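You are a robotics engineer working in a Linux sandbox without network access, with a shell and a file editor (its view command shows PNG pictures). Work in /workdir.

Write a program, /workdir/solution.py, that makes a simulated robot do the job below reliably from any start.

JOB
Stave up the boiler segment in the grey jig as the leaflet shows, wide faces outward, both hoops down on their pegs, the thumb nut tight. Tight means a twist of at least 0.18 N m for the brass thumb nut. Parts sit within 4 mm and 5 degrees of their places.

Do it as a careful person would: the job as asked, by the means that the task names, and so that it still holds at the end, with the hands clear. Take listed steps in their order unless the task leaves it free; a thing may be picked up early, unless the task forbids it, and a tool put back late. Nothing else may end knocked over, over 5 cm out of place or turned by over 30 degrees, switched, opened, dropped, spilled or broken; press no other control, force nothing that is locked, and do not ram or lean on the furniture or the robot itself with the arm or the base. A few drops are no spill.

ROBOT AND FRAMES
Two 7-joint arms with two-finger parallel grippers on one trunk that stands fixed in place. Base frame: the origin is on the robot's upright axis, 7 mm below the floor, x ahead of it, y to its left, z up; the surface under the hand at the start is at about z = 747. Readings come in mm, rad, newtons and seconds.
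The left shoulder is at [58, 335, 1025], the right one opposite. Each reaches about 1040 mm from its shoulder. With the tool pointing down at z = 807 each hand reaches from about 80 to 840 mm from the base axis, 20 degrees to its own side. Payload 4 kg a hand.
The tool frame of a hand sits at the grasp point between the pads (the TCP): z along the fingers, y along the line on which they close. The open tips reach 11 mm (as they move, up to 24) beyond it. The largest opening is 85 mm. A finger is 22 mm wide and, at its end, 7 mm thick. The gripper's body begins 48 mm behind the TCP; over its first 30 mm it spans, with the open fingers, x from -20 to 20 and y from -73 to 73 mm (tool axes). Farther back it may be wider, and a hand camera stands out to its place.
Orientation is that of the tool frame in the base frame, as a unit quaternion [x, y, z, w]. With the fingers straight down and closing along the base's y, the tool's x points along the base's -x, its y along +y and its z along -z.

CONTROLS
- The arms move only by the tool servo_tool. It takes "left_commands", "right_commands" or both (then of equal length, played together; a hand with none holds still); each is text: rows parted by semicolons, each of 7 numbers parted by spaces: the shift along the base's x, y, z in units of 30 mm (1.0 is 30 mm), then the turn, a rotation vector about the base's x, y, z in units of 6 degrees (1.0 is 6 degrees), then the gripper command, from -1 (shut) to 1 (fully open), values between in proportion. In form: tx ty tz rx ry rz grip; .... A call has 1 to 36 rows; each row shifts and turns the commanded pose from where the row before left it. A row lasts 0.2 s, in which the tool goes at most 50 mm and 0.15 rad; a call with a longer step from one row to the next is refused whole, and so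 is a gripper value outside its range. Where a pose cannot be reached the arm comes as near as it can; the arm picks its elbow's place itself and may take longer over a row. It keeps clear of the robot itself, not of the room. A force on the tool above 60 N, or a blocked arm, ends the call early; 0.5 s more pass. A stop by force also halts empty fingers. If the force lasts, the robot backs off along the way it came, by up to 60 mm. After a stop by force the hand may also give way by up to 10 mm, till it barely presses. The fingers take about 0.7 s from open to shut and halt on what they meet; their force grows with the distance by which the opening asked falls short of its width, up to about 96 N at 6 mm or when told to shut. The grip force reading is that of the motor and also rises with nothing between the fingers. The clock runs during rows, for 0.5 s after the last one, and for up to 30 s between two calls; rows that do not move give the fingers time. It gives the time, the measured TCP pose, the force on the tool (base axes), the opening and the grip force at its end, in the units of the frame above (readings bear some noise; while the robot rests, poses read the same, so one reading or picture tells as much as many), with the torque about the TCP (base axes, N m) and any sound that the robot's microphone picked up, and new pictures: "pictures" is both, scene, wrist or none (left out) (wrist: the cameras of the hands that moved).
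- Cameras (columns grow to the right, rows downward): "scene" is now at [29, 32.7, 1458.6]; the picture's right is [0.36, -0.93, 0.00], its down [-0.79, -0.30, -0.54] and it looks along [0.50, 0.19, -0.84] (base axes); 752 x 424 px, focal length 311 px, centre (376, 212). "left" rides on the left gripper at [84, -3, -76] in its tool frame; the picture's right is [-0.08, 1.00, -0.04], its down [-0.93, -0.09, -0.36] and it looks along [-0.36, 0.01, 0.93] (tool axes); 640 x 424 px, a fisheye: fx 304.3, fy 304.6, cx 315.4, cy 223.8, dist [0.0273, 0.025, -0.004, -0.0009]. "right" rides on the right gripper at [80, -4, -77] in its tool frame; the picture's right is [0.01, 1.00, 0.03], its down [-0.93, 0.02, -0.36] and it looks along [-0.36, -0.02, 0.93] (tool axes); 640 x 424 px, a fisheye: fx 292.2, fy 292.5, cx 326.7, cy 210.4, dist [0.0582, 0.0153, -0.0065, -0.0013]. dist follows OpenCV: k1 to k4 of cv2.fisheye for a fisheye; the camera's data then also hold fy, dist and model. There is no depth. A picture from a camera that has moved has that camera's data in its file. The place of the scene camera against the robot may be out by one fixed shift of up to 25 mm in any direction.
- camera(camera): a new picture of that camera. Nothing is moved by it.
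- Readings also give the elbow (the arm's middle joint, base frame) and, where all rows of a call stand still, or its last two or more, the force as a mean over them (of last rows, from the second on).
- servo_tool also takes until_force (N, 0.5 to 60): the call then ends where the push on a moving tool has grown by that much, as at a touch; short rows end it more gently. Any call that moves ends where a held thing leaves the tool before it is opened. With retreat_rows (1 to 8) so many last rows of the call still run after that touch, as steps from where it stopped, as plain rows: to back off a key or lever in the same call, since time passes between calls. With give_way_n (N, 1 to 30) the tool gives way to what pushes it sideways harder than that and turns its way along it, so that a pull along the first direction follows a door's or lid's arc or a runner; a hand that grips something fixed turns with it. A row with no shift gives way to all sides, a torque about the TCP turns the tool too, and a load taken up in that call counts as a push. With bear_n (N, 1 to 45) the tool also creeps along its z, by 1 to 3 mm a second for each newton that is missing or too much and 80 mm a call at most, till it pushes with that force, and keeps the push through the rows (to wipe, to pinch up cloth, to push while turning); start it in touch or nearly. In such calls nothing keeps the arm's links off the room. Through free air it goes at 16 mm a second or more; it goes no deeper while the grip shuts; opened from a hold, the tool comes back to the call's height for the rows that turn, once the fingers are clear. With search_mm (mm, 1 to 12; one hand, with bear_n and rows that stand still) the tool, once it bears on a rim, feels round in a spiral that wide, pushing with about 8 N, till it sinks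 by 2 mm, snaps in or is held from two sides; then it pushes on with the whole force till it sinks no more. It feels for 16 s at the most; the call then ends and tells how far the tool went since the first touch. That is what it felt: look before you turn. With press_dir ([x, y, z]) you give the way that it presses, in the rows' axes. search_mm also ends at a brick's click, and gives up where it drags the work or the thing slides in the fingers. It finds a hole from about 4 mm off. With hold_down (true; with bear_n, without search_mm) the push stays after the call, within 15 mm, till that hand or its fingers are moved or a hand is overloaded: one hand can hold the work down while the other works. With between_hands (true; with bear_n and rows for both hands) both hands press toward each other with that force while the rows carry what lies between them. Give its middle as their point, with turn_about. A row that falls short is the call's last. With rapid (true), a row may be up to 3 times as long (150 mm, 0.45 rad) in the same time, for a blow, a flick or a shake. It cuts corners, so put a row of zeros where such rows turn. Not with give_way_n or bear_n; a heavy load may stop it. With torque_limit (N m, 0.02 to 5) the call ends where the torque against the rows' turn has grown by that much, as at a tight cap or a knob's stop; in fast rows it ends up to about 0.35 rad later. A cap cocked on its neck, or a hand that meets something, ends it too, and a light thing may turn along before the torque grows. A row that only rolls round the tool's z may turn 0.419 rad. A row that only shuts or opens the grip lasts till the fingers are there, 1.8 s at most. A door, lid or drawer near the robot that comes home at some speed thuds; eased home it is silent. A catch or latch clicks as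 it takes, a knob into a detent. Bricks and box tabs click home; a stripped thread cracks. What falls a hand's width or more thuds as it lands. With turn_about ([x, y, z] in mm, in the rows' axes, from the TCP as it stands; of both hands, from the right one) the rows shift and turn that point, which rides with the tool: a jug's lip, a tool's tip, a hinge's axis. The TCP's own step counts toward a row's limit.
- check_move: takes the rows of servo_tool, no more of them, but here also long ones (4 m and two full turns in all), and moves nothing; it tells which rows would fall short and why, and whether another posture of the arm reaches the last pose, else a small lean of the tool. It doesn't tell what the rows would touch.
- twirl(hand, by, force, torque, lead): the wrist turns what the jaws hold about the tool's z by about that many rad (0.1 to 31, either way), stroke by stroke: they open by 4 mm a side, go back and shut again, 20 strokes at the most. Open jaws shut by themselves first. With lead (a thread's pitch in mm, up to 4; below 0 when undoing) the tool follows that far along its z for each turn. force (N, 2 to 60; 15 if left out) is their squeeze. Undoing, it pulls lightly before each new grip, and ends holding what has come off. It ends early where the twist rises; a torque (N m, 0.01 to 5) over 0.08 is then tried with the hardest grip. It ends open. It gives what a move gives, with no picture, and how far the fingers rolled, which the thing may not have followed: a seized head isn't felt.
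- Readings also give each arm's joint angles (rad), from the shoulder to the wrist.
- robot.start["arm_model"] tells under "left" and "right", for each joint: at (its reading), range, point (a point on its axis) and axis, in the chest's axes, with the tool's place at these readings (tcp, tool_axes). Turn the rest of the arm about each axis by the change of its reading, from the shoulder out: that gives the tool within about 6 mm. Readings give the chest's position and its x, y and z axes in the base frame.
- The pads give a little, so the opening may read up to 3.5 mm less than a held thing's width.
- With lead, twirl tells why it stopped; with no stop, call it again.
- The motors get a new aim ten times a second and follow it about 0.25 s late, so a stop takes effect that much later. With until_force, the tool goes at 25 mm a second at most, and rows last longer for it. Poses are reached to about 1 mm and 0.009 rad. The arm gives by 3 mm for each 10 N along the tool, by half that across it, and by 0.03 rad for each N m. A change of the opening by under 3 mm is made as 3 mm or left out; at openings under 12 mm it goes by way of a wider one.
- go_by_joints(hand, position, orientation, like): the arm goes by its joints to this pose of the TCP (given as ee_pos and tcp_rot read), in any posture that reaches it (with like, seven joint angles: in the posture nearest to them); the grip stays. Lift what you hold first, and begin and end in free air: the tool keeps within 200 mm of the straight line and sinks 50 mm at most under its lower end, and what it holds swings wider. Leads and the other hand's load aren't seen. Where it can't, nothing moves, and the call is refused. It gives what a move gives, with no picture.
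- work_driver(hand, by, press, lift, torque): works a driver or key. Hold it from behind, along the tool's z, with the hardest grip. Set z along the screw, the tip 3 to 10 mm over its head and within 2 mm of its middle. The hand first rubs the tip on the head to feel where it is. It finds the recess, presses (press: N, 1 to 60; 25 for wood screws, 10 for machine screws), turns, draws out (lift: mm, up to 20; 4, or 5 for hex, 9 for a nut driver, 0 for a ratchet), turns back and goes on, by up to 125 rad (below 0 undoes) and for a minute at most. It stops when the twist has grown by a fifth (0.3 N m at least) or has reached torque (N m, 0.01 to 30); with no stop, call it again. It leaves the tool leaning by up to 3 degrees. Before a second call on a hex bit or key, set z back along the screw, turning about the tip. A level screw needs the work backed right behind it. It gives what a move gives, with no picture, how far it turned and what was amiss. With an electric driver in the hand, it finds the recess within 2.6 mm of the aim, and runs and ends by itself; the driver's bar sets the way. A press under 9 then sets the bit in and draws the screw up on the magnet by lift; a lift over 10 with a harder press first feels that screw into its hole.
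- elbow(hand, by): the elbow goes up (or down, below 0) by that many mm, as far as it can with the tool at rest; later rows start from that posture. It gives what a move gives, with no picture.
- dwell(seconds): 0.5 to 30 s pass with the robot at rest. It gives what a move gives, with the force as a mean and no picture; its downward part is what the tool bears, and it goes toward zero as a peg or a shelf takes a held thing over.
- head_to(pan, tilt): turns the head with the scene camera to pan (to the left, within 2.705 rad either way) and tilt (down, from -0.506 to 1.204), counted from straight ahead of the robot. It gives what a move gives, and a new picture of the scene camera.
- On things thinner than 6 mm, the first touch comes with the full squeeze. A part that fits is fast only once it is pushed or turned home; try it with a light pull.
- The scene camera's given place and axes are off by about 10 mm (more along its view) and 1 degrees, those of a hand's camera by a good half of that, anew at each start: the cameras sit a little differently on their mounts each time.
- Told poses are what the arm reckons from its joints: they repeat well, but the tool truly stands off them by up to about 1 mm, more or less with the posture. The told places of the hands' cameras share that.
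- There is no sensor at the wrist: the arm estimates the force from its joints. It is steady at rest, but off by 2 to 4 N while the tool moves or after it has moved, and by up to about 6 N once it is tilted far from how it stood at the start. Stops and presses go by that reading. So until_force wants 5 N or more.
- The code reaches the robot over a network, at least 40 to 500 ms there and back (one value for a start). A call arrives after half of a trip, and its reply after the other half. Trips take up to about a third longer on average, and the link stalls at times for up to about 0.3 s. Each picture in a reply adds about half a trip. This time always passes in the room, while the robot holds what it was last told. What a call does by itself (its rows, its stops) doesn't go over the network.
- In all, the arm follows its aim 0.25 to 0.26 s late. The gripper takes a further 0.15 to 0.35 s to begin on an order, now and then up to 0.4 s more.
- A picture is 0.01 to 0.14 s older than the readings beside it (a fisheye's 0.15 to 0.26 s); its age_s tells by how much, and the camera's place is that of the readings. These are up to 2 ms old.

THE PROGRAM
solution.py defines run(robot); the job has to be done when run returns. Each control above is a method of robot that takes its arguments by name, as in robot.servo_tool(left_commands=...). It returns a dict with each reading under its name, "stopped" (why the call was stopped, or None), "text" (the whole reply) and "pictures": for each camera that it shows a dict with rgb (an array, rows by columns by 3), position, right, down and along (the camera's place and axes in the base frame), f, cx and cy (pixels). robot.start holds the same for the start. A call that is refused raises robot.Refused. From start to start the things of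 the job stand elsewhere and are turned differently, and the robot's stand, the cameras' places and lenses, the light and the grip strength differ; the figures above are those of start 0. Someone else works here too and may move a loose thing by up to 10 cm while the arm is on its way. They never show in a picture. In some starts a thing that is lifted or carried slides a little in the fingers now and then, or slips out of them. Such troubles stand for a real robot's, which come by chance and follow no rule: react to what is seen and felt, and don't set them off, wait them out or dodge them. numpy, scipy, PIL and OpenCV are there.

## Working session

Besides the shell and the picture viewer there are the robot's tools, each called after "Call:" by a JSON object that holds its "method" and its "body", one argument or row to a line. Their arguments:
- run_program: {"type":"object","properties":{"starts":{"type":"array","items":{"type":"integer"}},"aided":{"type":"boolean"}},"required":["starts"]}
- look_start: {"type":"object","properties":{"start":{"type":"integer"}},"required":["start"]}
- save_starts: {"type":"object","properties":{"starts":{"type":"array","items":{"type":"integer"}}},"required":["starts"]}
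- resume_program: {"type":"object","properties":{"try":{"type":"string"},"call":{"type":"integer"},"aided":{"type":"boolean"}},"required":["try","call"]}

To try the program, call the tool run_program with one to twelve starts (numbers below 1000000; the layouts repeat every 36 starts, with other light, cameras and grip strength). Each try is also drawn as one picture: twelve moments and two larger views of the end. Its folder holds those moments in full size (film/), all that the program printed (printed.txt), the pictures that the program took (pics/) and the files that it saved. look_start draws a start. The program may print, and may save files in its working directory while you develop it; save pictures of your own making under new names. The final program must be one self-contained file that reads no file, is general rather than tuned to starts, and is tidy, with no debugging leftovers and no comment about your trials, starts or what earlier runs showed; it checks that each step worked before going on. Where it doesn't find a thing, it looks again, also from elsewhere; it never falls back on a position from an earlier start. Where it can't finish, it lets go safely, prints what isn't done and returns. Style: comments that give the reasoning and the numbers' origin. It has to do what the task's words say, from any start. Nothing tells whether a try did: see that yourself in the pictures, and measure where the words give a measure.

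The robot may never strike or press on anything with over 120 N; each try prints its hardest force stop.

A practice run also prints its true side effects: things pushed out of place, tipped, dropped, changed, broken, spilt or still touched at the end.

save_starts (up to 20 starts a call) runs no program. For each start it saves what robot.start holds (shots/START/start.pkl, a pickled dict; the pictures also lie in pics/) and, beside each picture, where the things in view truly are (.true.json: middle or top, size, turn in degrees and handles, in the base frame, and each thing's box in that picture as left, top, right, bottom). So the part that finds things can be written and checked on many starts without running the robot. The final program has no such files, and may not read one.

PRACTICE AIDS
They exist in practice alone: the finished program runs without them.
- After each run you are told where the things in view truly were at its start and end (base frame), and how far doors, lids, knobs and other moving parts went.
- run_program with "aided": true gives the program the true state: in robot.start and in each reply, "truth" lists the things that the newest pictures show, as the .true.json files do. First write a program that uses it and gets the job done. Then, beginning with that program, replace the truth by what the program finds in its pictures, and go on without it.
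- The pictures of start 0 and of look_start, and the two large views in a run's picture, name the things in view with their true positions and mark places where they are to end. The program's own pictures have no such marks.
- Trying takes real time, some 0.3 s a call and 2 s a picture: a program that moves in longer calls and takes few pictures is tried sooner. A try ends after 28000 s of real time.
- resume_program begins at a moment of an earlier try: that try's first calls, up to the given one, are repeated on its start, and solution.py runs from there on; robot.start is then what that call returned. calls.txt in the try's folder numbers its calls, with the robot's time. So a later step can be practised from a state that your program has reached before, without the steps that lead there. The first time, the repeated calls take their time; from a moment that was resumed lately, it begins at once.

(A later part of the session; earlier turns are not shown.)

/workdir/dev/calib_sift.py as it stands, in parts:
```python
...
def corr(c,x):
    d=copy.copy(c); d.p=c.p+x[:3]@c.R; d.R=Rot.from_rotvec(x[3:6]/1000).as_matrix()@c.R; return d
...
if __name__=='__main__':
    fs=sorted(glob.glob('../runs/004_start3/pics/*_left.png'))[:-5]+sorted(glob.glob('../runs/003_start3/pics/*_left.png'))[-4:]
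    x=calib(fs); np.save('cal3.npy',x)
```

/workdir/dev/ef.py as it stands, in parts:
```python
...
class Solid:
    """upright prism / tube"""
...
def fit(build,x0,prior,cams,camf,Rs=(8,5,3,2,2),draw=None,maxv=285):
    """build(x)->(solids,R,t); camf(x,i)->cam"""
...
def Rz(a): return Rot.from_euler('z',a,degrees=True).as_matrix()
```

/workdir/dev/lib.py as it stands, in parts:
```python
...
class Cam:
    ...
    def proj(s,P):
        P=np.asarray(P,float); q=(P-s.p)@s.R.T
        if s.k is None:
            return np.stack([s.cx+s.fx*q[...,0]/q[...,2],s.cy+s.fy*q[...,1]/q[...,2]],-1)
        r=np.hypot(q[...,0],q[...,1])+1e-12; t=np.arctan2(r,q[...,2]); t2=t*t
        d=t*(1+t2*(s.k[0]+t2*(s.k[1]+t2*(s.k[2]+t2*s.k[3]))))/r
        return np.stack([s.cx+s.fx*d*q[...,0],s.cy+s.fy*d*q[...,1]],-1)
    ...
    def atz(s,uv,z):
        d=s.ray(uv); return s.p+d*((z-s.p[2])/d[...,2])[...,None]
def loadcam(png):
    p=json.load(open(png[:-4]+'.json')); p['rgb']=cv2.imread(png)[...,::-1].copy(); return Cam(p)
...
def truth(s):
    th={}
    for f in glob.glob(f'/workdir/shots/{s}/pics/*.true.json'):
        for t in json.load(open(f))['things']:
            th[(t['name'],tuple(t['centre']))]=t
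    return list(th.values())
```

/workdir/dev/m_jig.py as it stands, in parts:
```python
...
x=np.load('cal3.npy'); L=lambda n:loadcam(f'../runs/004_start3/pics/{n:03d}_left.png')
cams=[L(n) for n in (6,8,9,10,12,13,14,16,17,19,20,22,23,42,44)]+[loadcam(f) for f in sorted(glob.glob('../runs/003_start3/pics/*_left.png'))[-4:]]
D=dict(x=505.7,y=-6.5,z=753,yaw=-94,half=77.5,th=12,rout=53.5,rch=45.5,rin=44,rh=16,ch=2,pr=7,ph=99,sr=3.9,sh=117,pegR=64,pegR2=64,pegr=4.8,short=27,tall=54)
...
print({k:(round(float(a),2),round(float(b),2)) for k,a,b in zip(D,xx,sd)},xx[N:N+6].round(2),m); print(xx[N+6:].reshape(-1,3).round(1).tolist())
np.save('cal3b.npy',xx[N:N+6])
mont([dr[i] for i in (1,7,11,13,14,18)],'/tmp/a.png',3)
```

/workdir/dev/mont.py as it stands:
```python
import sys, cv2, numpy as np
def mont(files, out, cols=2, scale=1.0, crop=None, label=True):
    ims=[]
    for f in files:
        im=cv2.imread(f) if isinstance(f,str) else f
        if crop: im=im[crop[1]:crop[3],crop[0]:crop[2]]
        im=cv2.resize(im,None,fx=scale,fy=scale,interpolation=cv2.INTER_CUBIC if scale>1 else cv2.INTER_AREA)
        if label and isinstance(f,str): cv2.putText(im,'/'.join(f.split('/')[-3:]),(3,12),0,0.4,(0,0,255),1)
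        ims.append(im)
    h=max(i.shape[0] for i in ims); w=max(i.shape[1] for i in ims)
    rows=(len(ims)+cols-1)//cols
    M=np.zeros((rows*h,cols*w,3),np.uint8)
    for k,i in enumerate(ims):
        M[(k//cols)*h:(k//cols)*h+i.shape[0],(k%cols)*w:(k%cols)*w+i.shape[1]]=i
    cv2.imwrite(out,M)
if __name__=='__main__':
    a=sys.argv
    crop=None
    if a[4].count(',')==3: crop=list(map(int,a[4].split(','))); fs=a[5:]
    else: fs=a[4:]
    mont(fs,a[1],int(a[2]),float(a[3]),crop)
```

View /tmp/a.png

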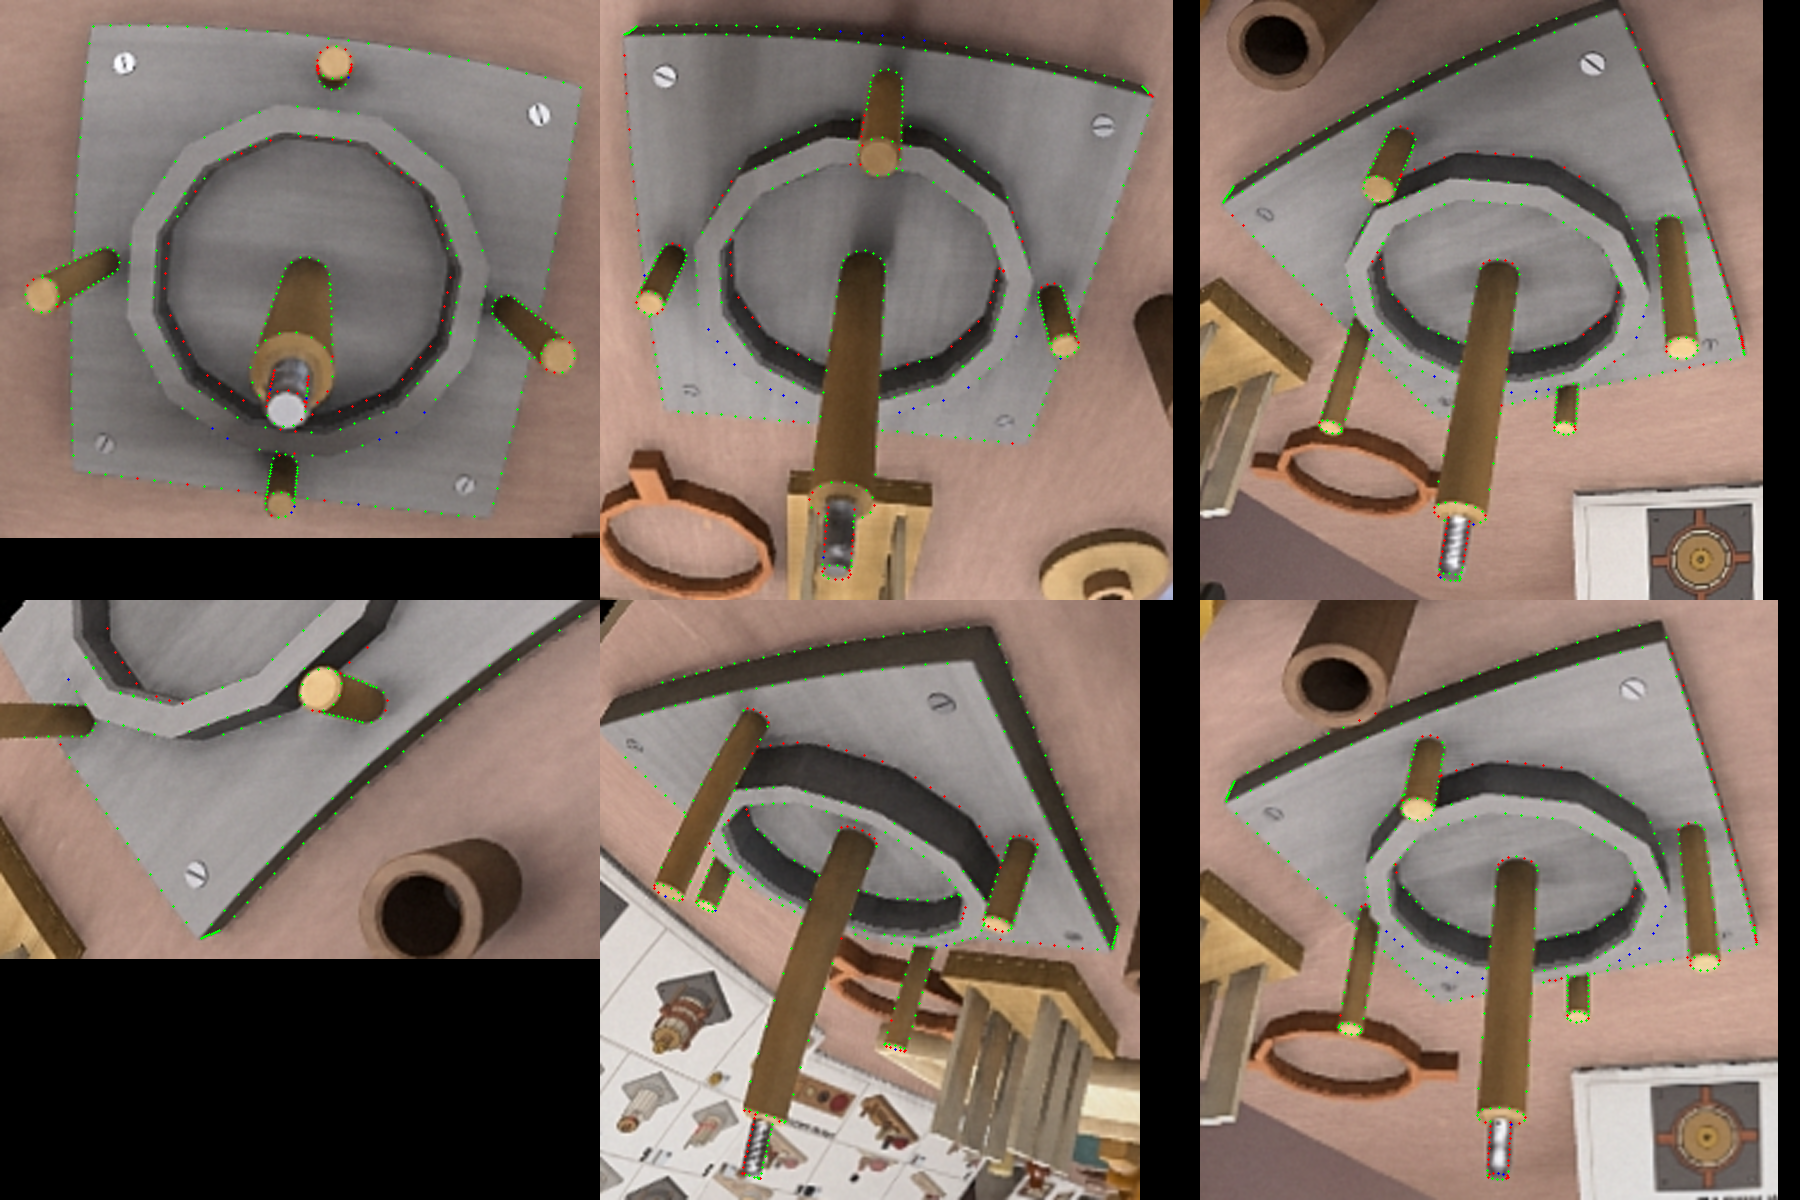

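```bash
cd /workdir/dev; cat > m_all.py <<'E'
from ef import *
from mont import mont
cal=np.load('cal3b.npy')
fs=sorted(glob.glob('../runs/004_start3/pics/*_left.png'))[3:-5]+sorted(glob.glob('../runs/003_start3/pics/*_left.png'))[-4:]
allc=[corr(loadcam(f),cal) for f in fs]
out=[]
def go(D,mk,maxd=300,fixed=()):
    N=len(D); p=np.array([D['x'],D['y'],D['z']+10])
    cams=[c for c in allc if np.linalg.norm(c.p-p)<maxd and 30<c.proj(p)[1]<280 and abs(c.proj(p)[0]-320)<250]
    cams.sort(key=lambda c:np.linalg.norm(c.p-p))
    def build(x):
        d=type('o',(),dict(zip(D,x))); return mk(d),Rz(d.yaw),x[:3]
    def camf(x,i): return corr(cams[i],np.r_[x[N+3*i:N+3+3*i]@cams[i].R.T,0,0,0])
    dr=[]
    xx,sd,m=fit(build,np.r_[list(D.values()),np.zeros(3*len(cams))],[.01 if k in fixed else 3 for k in D]+[.35]*3*len(cams),cams,camf,(4,3,2,1.5,1.5),dr)
    print(len(cams),{k:round(float(a),2) for k,a,b in zip(D,xx,sd)},round(m,2)); out.append(cv2.resize(dr[2],None,fx=.8,fy=.8))
go(dict(x=505.5,y=-6.4,z=753.3,yaw=-93.8,rin=43.3,half=76.7),lambda d:[Solid(-12,0,d.half,sides=4,n=96),Solid(0,15.8,52.8,44.9,12,edges='tT'),Solid(0,13,52.8,d.rin,12,edges='B'),Solid(0,97,7.4)],230)
go(dict(x=362,y=188,z=741.4,yaw=0,r=38.5,h=10,rb=12.6,ri=8,H=24.7),lambda d:[Solid(0,d.h,d.r),Solid(d.h,d.H,d.rb,d.ri,n=24,edges='tTbv')],fixed='z')
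go(dict(x=391,y=11,z=741.4,yaw=0,r=12.4,h=51.3,ri=8),lambda d:[Solid(0,d.h,d.r,d.ri,n=24,edges='tTbv')],fixed='z')
c=allc[fs.index('../runs/004_start3/pics/042_left.png')]; nu=c.atz((639-314,423-(1601-1272)),755); print(nu)
go(dict(x=nu[0],y=nu[1],z=741.4,yaw=0,r=15.8,h=13,ri=4,z0=0),lambda d:[Solid(d.z0,d.h,d.r,d.ri,n=24,edges='tTbv')],fixed='z')
def box(a,b): return [(-a,-b),(a,-b),(a,b),(-a,b)]
go(dict(x=603,y=179,z=741.5,yaw=-86,ro=50.5,ri=45.5,h=13.2,L=73.5,w=7,lh=13.2,l0=0,rm=44,zm=3),lambda d:[Solid(0,d.h,d.ro,d.ri,12,edges='tbT'),Solid(d.zm,d.h-3,d.ro,d.rm,12,edges='B')]+[Solid(d.l0,d.lh,corners=box((d.L-48)/2,d.w),at=(k*(d.L+48)/2,0),n=20,edges='tb') for k in (1,-1)],fixed='z')
def rack(d):
    o=[Solid(0,d.h,corners=box(d.a,d.b),at=(d.ox,d.oy),n=64)]
    for i in (-1,0,1):
        for j in (-.5,.5): o.append(Solid(4,d.top,corners=[(-d.w,-d.t),(d.w,-d.t),(d.n,d.t),(-d.n,d.t)],at=(i*d.px,j*d.py),n=16,edges='tv'))
    return o
go(dict(x=508.3,y=171.5,z=741.4,yaw=-93.8,h=16,a=54,b=33,ox=0,oy=0,top=90.8,w=11.4,n=10.1,t=2.4,px=34.1,py=41.5),rack,fixed='z')
go(dict(x=485.3,y=-183.5,z=741.4,yaw=-93.8,h=16,a=54,b=33,ox=0,oy=0,top=90.8,w=11.4,n=10.1,t=2.4,px=34.1,py=41.5),rack,400,fixed='z')
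mont(out,'/tmp/a.png',4)
E
python3 m_all.py
python3 - <<'E'
from lib import *
rows=[]
for s in range(36):
    T=truth(s); st=[t for t in T if 'stave' in t['name']]
    P=np.array([t['centre'] for t in st]); c=P.mean(0); a=np.radians(st[0]['yaw']); R=np.array([[np.cos(a),np.sin(a)],[-np.sin(a),np.cos(a)]])
    loc=lambda p:((np.array(p)[...,:2]-c[:2])@R.T)
    Q=loc(P); l=Q[Q[:,0]<0]; sc=st[0]['size'][2]/87
    print(s,len(st),c.round(),set(t['yaw'] for t in st),st[0]['size'][2],(l.mean(0)/sc).round(1),' '.join(t['name'].split()[-1][0]+str(loc(t['centre']).round().astype(int).tolist()).replace(' ','')+(str(int((t['yaw']-st[0]['yaw']+90)%180-90)) if 'hoop' in t['name'] else '')+('T%s'%t['tilt'] if t['tilt'] else '') for t in T if 'stave' not in t['name']))
E
```

```text
10 {'x': 505.5, 'y': -6.26, 'z': 753.35, 'yaw': -93.77, 'rin': 43.77, 'half': 76.79} 0.17
5 {'x': 360.28, 'y': 187.65, 'z': 741.4, 'yaw': 0.0, 'r': 38.15, 'h': 10.03, 'rb': 13.84, 'ri': 7.94, 'H': 24.01} 0.31
10 {'x': 389.49, 'y': 11.21, 'z': 741.4, 'yaw': 0.0, 'r': 12.15, 'h': 49.98, 'ri': 7.96} 0.18
[380.12431888 -26.12400733 755.        ]
9 {'x': 380.59, 'y': -25.01, 'z': 741.4, 'yaw': -0.0, 'r': 15.05, 'h': 13.35, 'ri': 5.39, 'z0': 0.03} 0.56
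9 {'x': 601.62, 'y': 178.58, 'z': 741.5, 'yaw': -85.84, 'ro': 50.43, 'ri': 45.26, 'h': 12.74, 'L': 73.21, 'w': 7.21, 'lh': 12.18, 'l0': -0.26, 'rm': 44.13, 'zm': 0.87} 0.14
10 {'x': 507.12, 'y': 171.66, 'z': 741.4, 'yaw': -93.75, 'h': 14.7, 'a': 54.59, 'b': 33.83, 'ox': 0.1, 'oy': -0.18, 'top': 90.14, 'w': 11.32, 'n': 10.03, 't': 2.36, 'px': 33.95, 'py': 41.5} 0.13
13 {'x': 484.23, 'y': -182.81, 'z': 741.4, 'yaw': -93.73, 'h': 14.65, 'a': 54.59, 'b': 33.72, 'ox': -0.18, 'oy': -0.26, 'top': 90.03, 'w': 11.41, 'n': 10.06, 't': 2.36, 'px': 33.91, 'py': 41.46} 0.12
0 12 [549.  66. 794.] {-130.0} 87.0 [-178.    -1.2] f[-161,-124] f[263,-90] s[35,-131] h[-150,138]-9
1 12 [570.  58. 795.] {-130.0} 87.0 [-178.1    0.7] f[-212,-119] f[152,-117] s[-56,-138] h[-155,105]26
2 12 [603.  27. 781.] {-142.0} 90.0 [-172.    -0.5] f[-190,-128] f[267,-91] s[49,140] h[-152,125]-88
3 12 [497.  -6. 789.] {-94.0} 87.0 [-177.9   -0.9] f[-184,-148] f[147,-140] s[-10,-107] h[-192,93]8
4 12 [ 562. -143.  779.] {-140.0} 89.0 [-174.    1.] f[-179,-112] f[171,-132] s[98,-178] h[-163,160]8
5 12 [576.  68. 783.] {-139.0} 92.0 [-168.1   -0.9] f[-79,-145] f[50,-145] s[-218,-112] h[-142,140]2
6 12 [536. -45. 794.] {-134.0} 92.0 [-168.4   -0.9] f[-163,-121] f[197,-119] s[27,-146] h[-181,127]30
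7 12 [621.  38. 792.] {-128.0} 90.0 [-172.1    1.2] f[-127,-157] f[212,-152] s[61,150] h[-206,110]20
8 12 [604. 111. 778.] {-133.0} 86.0 [-180.1   -1. ] f[-194,-107] f[134,-143] s[-104,-149] h[-165,132]27
9 12 [588.   6. 785.] {-141.0} 88.0 [-176.    -0.8] f[-187,-119] f[223,-97] s[-254,-116] h[-127,135]21
10 12 [583.  55. 778.] {-135.0} 89.0 [-174.     0.2] f[-216,-133] f[184,-89] s[-76,-84] h[-170,113]16
11 12 [582.  88. 791.] {-133.0} 87.0 [-178.1   -1.1] f[-150,-93] f[246,-118] s[279,-48] h[-163,129]-18
12 12 [595.  13. 794.] {-136.0} 91.0 [-170.    -0.8] f[-163,-109] f[228,-106] s[-88,-106] h[-194,116]-6
13 12 [565. -40. 789.] {-136.0} 86.0 [-180.1    0.7] f[-227,-102] f[113,-130] s[-23,183] h[-174,145]8
14 12 [601. -25. 777.] {-136.0} 86.0 [-1.801e+02 -1.000e-01] f[-7,-132] f[182,-106] s[84,-132] h[-176,105]-5
15 12 [579. -20. 782.] {-139.0} 87.0 [-178.   -0.] f[-131,-132] f[169,-133] s[-21,-133] h[-187,115]20
16 12 [541. -87. 794.] {-136.0} 91.0 [-170.3    0.2] f[-102,-138] f[190,-143] s[122,-97] h[-15,177]-12
17 12 [560.  98. 796.] {-133.0} 86.0 [-180.1   -1.3] f[-113,-139] f[204,-116] s[16,187] h[-173,139]1
18 12 [ 544. -140.  790.] {-142.0} 92.0 [-168.3   -1.2] f[-135,-119] f[159,-91] s[-96,-9] h[-188,120]-10
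19 12 [556. -33. 788.] {-131.0} 92.0 [-168.3    1.2] f[-173,-108] f[115,-108] s[-66,-169] h[-166,111]-2
20 12 [588. 146. 788.] {-133.0} 88.0 [-175.8    1.1] f[-205,-110] f[106,-138] s[-251,24] h[-171,98]4
21 12 [425.  -2. 791.] {-95.0} 86.0 [-1.801e+02 -1.000e-01] f[-205,-148] f[227,-86] s[111,-91] h[-162,106]8
22 12 [585. 117. 790.] {-131.0} 86.0 [-180.1   -0.4] f[-201,-91] f[208,-88] s[89,138] h[-112,178]-16
23 12 [593. -95. 783.] {-136.0} 91.0 [-1.702e+02  1.000e-01] f[-175,-135] f[246,-138] s[75,-164] h[-158,122]-25
24 12 [645. 104. 798.] {-129.0} 90.0 [-172.2   -0.7] f[-127,-142] f[211,-111] s[15,146] h[-198,108]1
25 12 [613.   1. 790.] {-136.0} 91.0 [-170.2   -1.4] f[42,-112] f[267,-137] s[167,-90] h[-182,98]-4
26 12 [617. 132. 788.] {-129.0} 91.0 [-170.2   -0.7] f[-215,-129] f[54,-122] s[-104,-156] h[-161,113]-28
27 12 [567. -19. 785.] {-140.0} 88.0 [-176.    -0.5] f[-84,-129] f[120,-139] s[-241,-150] h[-198,95]13
28 12 [636.   6. 780.] {-93.0} 92.0 [-168.4    0.6] f[-189,-126] f[153,-141] s[25,-136] h[-177,99]14
29 12 [618. 129. 793.] {-131.0} 86.0 [-180.1    1.3] f[-207,-92] f[182,-113] s[-78,-138] h[-199,118]-18
30 12 [626.  34. 794.] {-133.0} 91.0 [-170.1    0.2] f[139,-146] f[247,-125] s[4,-157] h[-175,167]9
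31 12 [450.  17. 782.] {-86.0} 89.0 [-174.    -0.7] f[21,-125] f[179,-119] s[15,149] h[-173,112]-10
32 12 [577.  16. 786.] {-140.0} 88.0 [-175.8   -0.6] f[-201,-142] f[200,-148] s[43,192] h[-198,136]-10
33 12 [436. 310. 790.] {-93.0} 87.0 [-178.2   -0.7] f[-195,-136] f[163,-132] s[3,120] h[-196,133]1
34 12 [539. -22. 783.] {-136.0} 87.0 [-177.9   -0.7] f[-122,-134] f[29,-145] s[113,-95] h[-171,102]8
35 12 [602. -14. 783.] {-134.0} 92.0 [-168.4   -0. ] f[-217,-149] f[147,-131] s[-140,-78] h[-188,130]16
```

View /tmp/a.png

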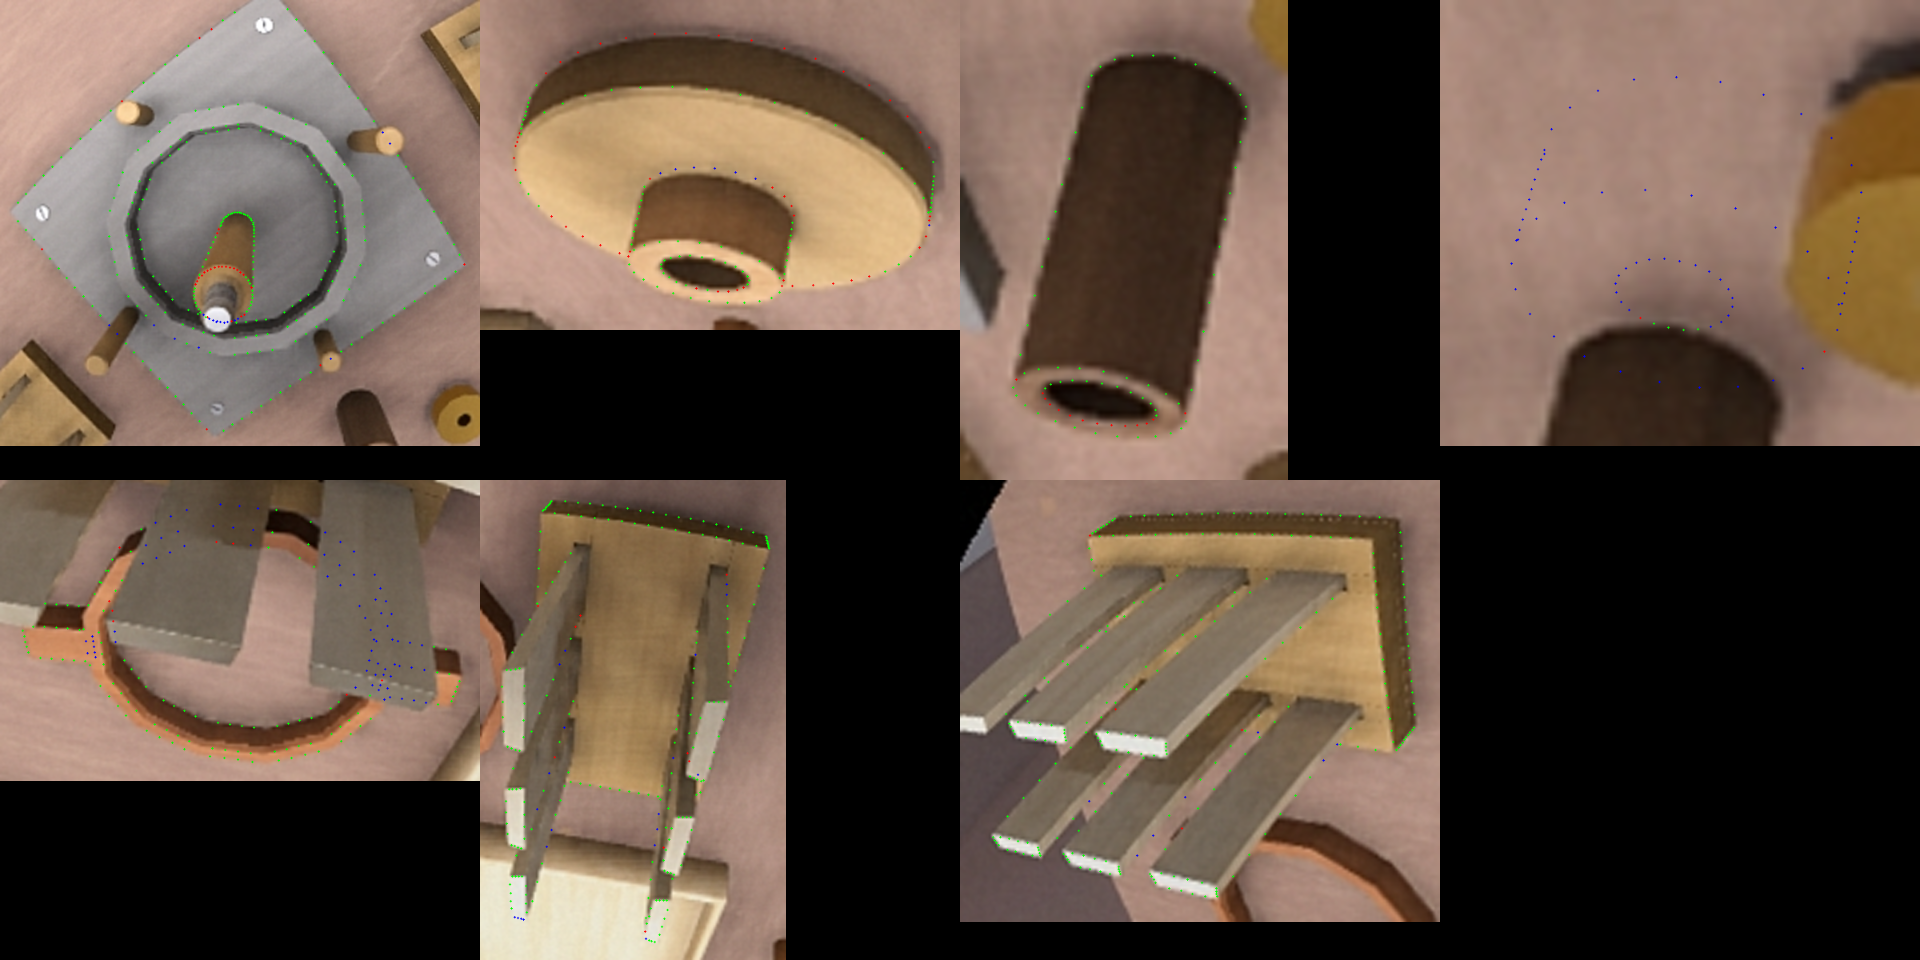

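```bash
cd /workdir/dev; python3 - <<'E'
src=open('m_all.py').read().split("go(dict(x=505.5")[0]
exec(src)
def box(a,b): return [(-a,-b),(a,-b),(a,b),(-a,b)]
c=allc[fs.index('../runs/004_start3/pics/042_left.png')]
a=np.radians(-94); u,v=(1590-1502)*.2,-(979-901)*.2; nu=np.array([370+u*np.cos(a)-v*np.sin(a),-15+u*np.sin(a)+v*np.cos(a)]); print(nu)
go(dict(x=nu[0],y=nu[1],z=741.4,yaw=0,r=15.8,h=13,ri=4,z0=0),lambda d:[Solid(d.z0,d.h,d.r,d.ri,n=24,edges='tTbv')],fixed='z')
go(dict(x=360.3,y=187.65,z=741.4,yaw=0,r=38.5,rt=37,h=10,h2=11.3,z0=1,rb=13.8,ri=8,H=24.7),lambda d:[Solid(d.z0,d.h,d.r),Solid(d.h2,d.H,d.rb,d.ri,n=24,edges='tTbv')],fixed='z')
c=allc[-4]; l=c.atz([(639-421/1.5,423-193/1.5),(639-570/1.5,423-146/1.5)],754); print(l); m=l.mean(0); d=l[1]-l[0]
go(dict(x=m[0],y=m[1],z=741.5,yaw=np.degrees(np.arctan2(d[1],d[0])),ro=50.5,ri=45.5,h=13.2,L=73.5,w=7,lh=13.2,l0=0,rm=44,zm=3),lambda d:[Solid(0,d.h,d.ro,d.ri,12,edges='tbT'),Solid(d.zm,d.h-3,d.ro,d.rm,12,edges='B')]+[Solid(d.l0,d.lh,corners=box((d.L-48)/2,d.w),at=(k*(d.L+48)/2,0),n=20,edges='tb') for k in (1,-1)],400,fixed='z')
im=cv2.imread('../runs/004_start3/pics/044_left.png')[::-1,::-1]; out.append(cv2.resize(im[280:370,255:345],None,fx=5,fy=5,interpolation=cv2.INTER_CUBIC))
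mont(out,'/tmp/a.png',4)
E
```

```text
[353.21028688 -31.46892629]
6 {'x': 353.09, 'y': -31.75, 'z': 741.4, 'yaw': 0.0, 'r': 15.69, 'h': 16.41, 'ri': 3.82, 'z0': 0.46} 0.18
5 {'x': 360.36, 'y': 187.56, 'z': 741.4, 'yaw': 0.0, 'r': 38.16, 'rt': 37.0, 'h': 10.27, 'h2': 11.63, 'z0': 1.02, 'rb': 13.85, 'ri': 7.93, 'H': 24.31} 0.25
[[ 654.01000831 -130.7731873   754.        ]
 [ 576.08985776 -251.37356878  754.        ]]
9 {'x': 615.72, 'y': -188.62, 'z': 741.5, 'yaw': -121.36, 'ro': 48.19, 'ri': 47.83, 'h': 12.02, 'L': 72.51, 'w': 7.24, 'lh': 14.82, 'l0': 2.74, 'rm': 44.45, 'zm': 2.04} 0.32
```

View /tmp/a.png

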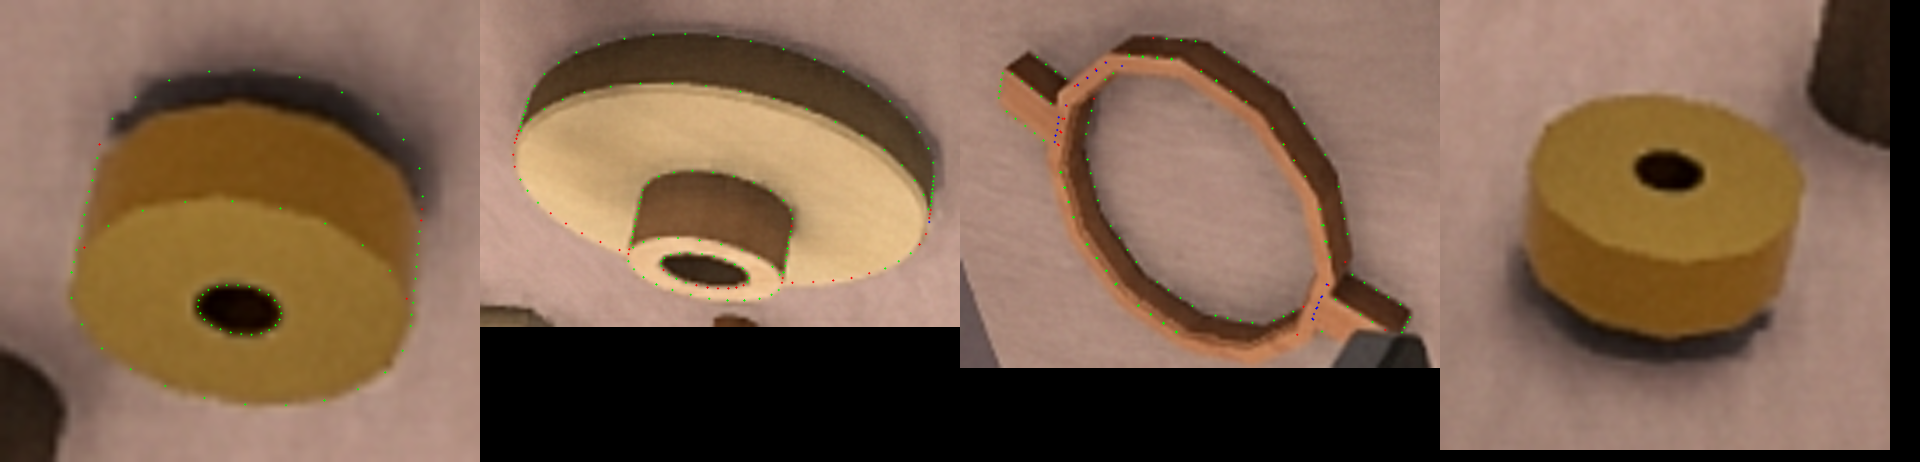

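```bash
cd /workdir; cat > dev/mv.py <<'E'
import numpy as np, cv2, pickle
from scipy.spatial.transform import Rotation as Rot
np.set_printoptions(suppress=True,linewidth=200)
def log(*a):
    with open('log.txt','a') as f: print(*a,file=f)
KNOWN=('time_s','left_','right_','chest','head pan','left joints allow','right joints allow')
class Arm:
    def __init__(s,robot,name):
        s.robot=robot; s.name=name; s.r=robot.start; s.sync()
        s.g=min(1,s.r[name+'_gripper_width']/42.5-1)
        if s.r[name+'_finger_force']>15: s.g=-1
    @property
    def pos(s): return np.array(s.r[s.name+'_ee_pos'])
    @property
    def rot(s): return Rot.from_quat(s.r[s.name+'_tcp_rot'])
    def rows(s,p,R=None,g=None,v=45,w=0.14,hold=0):
        p=s.p if p is None else np.array(p,float); R=s.R if R is None else R
        if g is not None: s.g=float(np.clip(g/42.5-1,-1,1))
        d=p-s.p; rv=(R*s.R.inv()).as_rotvec()
        n=int(max(1,np.ceil(np.linalg.norm(d)/v),np.ceil(np.linalg.norm(rv)/w)))
        row=' '.join('%.5f'%x for x in [*(d/n/30),*(np.degrees(rv)/n/6),s.g])
        s.p=p; s.R=R
        return [row]*n+['0 0 0 0 0 0 %.5f'%s.g]*hold
    def go(s,p=None,R=None,g=None,v=45,w=0.14,hold=0,tag=None,**k):
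        rows=s.rows(p,R,g,v,w,hold)
        pics=k.pop('pictures',None)
        for i in range(0,len(rows),36):
            kk=dict(k)
            if pics and i+36>=len(rows): kk['pictures']=pics
            s.r=s.robot.servo_tool(**{s.name+'_commands':';'.join(rows[i:i+36])},**kk)
            if s.r['stopped']: break
        bad=s.r['stopped'] or np.linalg.norm(s.pos-s.p)>3 or (s.rot*s.R.inv()).magnitude()>0.03
        if tag or bad: s.rep(tag)
        if bad: s.sync()
        return s.r
    def rep(s,tag=''):
        r=s.r; n=s.name
        ex=[l for l in r['text'].split('\n') if not l.startswith(KNOWN)]
        log(tag,n[0],r['time_s'],r[n+'_ee_pos'],'e',(s.pos-s.p).round(1),np.degrees((s.rot*s.R.inv()).as_rotvec()).round(1),'F',r[n+'_contact_force'],'w',r[n+'_gripper_width'],r[n+'_finger_force'],*ex)
    def sync(s): s.p=s.pos; s.R=s.rot
def down(yaw,pitch=0):
    return Rot.from_euler('z',yaw,degrees=True)*Rot.from_euler('y',-pitch,degrees=True)*Rot.from_quat([0,1,0,0])
def look(arm,target,dist,yaw,pitch,**k):
    R=down(yaw,pitch); d=R.apply([-0.45,0,0.89])
    c=np.array(target)-d*dist
    return arm.go(c-R.apply([82,-3,-76]),R,hold=2,pictures='wrist',**k)
Z=np.array([0,0,1.])
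def U(a): return np.array([np.cos(np.radians(a)),np.sin(np.radians(a)),0])
def snap(robot,cam,name):
    p=robot.camera(camera=cam)['pictures'][cam]; cv2.imwrite(name+'.png',p['rgb'][::-1,::-1,::-1])
E
cat dev/mv.py > solution.py; cat >> solution.py <<'E'
def run(robot):
    L=Arm(robot,'left'); Rr=Arm(robot,'right')
    T=741.4; J=np.array([505.5,-6.35,753.3]); Y=-93.78
    Rr.go([400,-250,1100],down(30))
    look(Rr,J+50*Z,230,30,55)
    L.go([360,100,800],down(0),g=0)
    L.go([360,100,750],v=2,until_force=6,tag='table')
    L.go(hold=2,tag='rest')
    L.go([360,150,850],down(70),g=45)
    R=down(135,-30); F=np.array([360.3,187.6,T])
    off=np.array([0,0,8+11.6])-R.apply([-5,0,20]); log('off',off,'corner',off+R.apply([-11,0,24.4]),off+R.apply([11,0,24.4]))
    L.go(F+off+40*Z,R); L.go(F+off,v=10,until_force=8,tag='at former'); L.go(g=0,tag='grip',pictures='wrist')
    L.go(F+off+150*Z); L.go(J+off+130*Z,tag='over',hold=2,pictures='wrist'); snap(robot,'right','s0')
    L.go(J+off+100*Z,v=5,until_force=6,tag='stud')
    L.go(J+off+70*Z,v=2,until_force=6,tag='post')
    if L.r['stopped']: L.go(hold=2,bear_n=8,search_mm=3,tag='search'); L.sync()
    L.go(np.r_[L.p[:2],(J+off)[2]-3],v=5,until_force=10,tag='down'); snap(robot,'right','s1')
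    L.go(g=42); L.go(L.p+130*Z,tag='up')
    S=np.array([389.5,11.2,T]); R=down(90); off=(51-14+24.4)*Z
    L.go(S+160*Z,R,g=40); L.go(S+off,v=20); L.go(g=0,tag='grip',pictures='wrist'); L.go(S+off+145*Z); L.go(J+off+128*Z,tag='over')
    L.go(J+off+100*Z,v=5,until_force=6,tag='stud')
    L.go(J+off+70*Z,v=2,until_force=6,tag='post')
    if L.r['stopped']: L.go(hold=2,bear_n=8,search_mm=3,tag='search'); L.sync()
    L.go(np.r_[L.p[:2],(J+off)[2]+20],v=5,until_force=10,tag='down'); snap(robot,'right','s2')
    L.go(g=40); L.go(L.p+100*Z,tag='up')
    K=np.array([507.12,171.66,T+3.9]); off=(87-16+24.5)*Z; k=0
    for j in (-.5,.5):
        for i in (1,0,-1):
            p=K+U(Y)*i*33.95+U(Y+90)*j*41.5
            L.go(p+185*Z,down(Y+180),g=18); L.go(p+off,v=15); L.go(g=0,tag='grip')
            L.go(p+off+100*Z,v=25,hold=1,pictures='wrist')
            a=Y+90+30*k   # outward direction; picked with outward = Y-90 and hand yaw Y+180
            R=down(a-90 if k>1 else a+270); 
            if k<2: L.go(R=down(180))
            q=J+U(a)*41
            L.go(q+U(a)*5+off+100*Z,R); L.go(q+U(a)*5+off+21*Z,v=20,tag='out'); L.go(q+off+20*Z,v=2,tag='in')
            L.go(q+off-2*Z,v=2,until_force=7,tag='down'); snap(robot,'right','t%da'%k)
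            L.go(g=13,tag='open'); L.go(L.p+80*Z,v=20); snap(robot,'right','t%db'%k)
            if k<2: L.go(R=down(180))
            k+=1
    look(L,J+60*Z,200,90,0)
E
```

```text
(no output)
```

Call:
{"method": "run_program", "body": {
  "starts": [3],
  "aided": true
}}

```text
start 3: the program ran to its end; ended at 186 s after 107 calls; force stops 0; side effects: none; picture: runs/005_start3/film.png
truly, at the start (base frame, mm): bossed former middle [362.0, 188.0, 754.0], turned -53.0 degrees; bossed former middle [347.0, -143.0, 754.0], turned 135.0 degrees; long spacer sleeve middle [391.0, 11.0, 767.0], turned -138.0 degrees; bevelled stave middle [490.0, 207.0, 789.0], turned -94.0 degrees; bevelled stave middle [488.0, 173.0, 789.0], turned -94.0 degrees; bevelled stave middle [485.0, 139.0, 789.0], turned -94.0 degrees; bevelled stave middle [531.0, 204.0, 789.0], turned -94.0 degrees; bevelled stave middle [529.0, 170.0, 789.0], turned -94.0 degrees; bevelled stave middle [527.0, 136.0, 789.0], turned -94.0 degrees; bevelled stave middle [467.0, -148.0, 789.0], turned -94.0 degrees; bevelled stave middle [465.0, -182.0, 789.0], turned -94.0 degrees; bevelled stave middle [462.0, -216.0, 789.0], turned -94.0 degrees; bevelled stave middle [508.0, -151.0, 789.0], turned -94.0 degrees; bevelled stave middle [506.0, -185.0, 789.0], turned -94.0 degrees; bevelled stave middle [504.0, -219.0, 789.0], turned -94.0 degrees; clamping hoop middle [603.0, 179.0, 748.0], turned -86.0 degrees
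truly, at the end (base frame, mm): bossed former middle [362.0, 188.0, 754.0], turned -53.0 degrees; bossed former middle [347.0, -143.0, 754.0], turned 135.0 degrees; long spacer sleeve middle [387.0, 11.0, 767.0], turned -139.0 degrees; bevelled stave middle [517.0, 92.0, 744.0], turned 79.0 degrees; bevelled stave middle [488.0, 173.0, 789.0], turned -93.0 degrees; bevelled stave middle [486.0, 139.0, 789.0], turned -94.0 degrees; bevelled stave middle [531.0, 204.0, 789.0], turned -94.0 degrees; bevelled stave middle [529.0, 170.0, 789.0], turned -94.0 degrees; bevelled stave middle [527.0, 137.0, 789.0], turned -94.0 degrees; bevelled stave middle [467.0, -148.0, 789.0], turned -94.0 degrees; bevelled stave middle [465.0, -182.0, 789.0], turned -94.0 degrees; bevelled stave middle [462.0, -216.0, 789.0], turned -94.0 degrees; bevelled stave middle [508.0, -151.0, 789.0], turned -94.0 degrees; bevelled stave middle [506.0, -185.0, 789.0], turned -94.0 degrees; bevelled stave middle [504.0, -219.0, 789.0], turned -94.0 degrees; clamping hoop middle [603.0, 179.0, 748.0], turned -86.0 degrees
```

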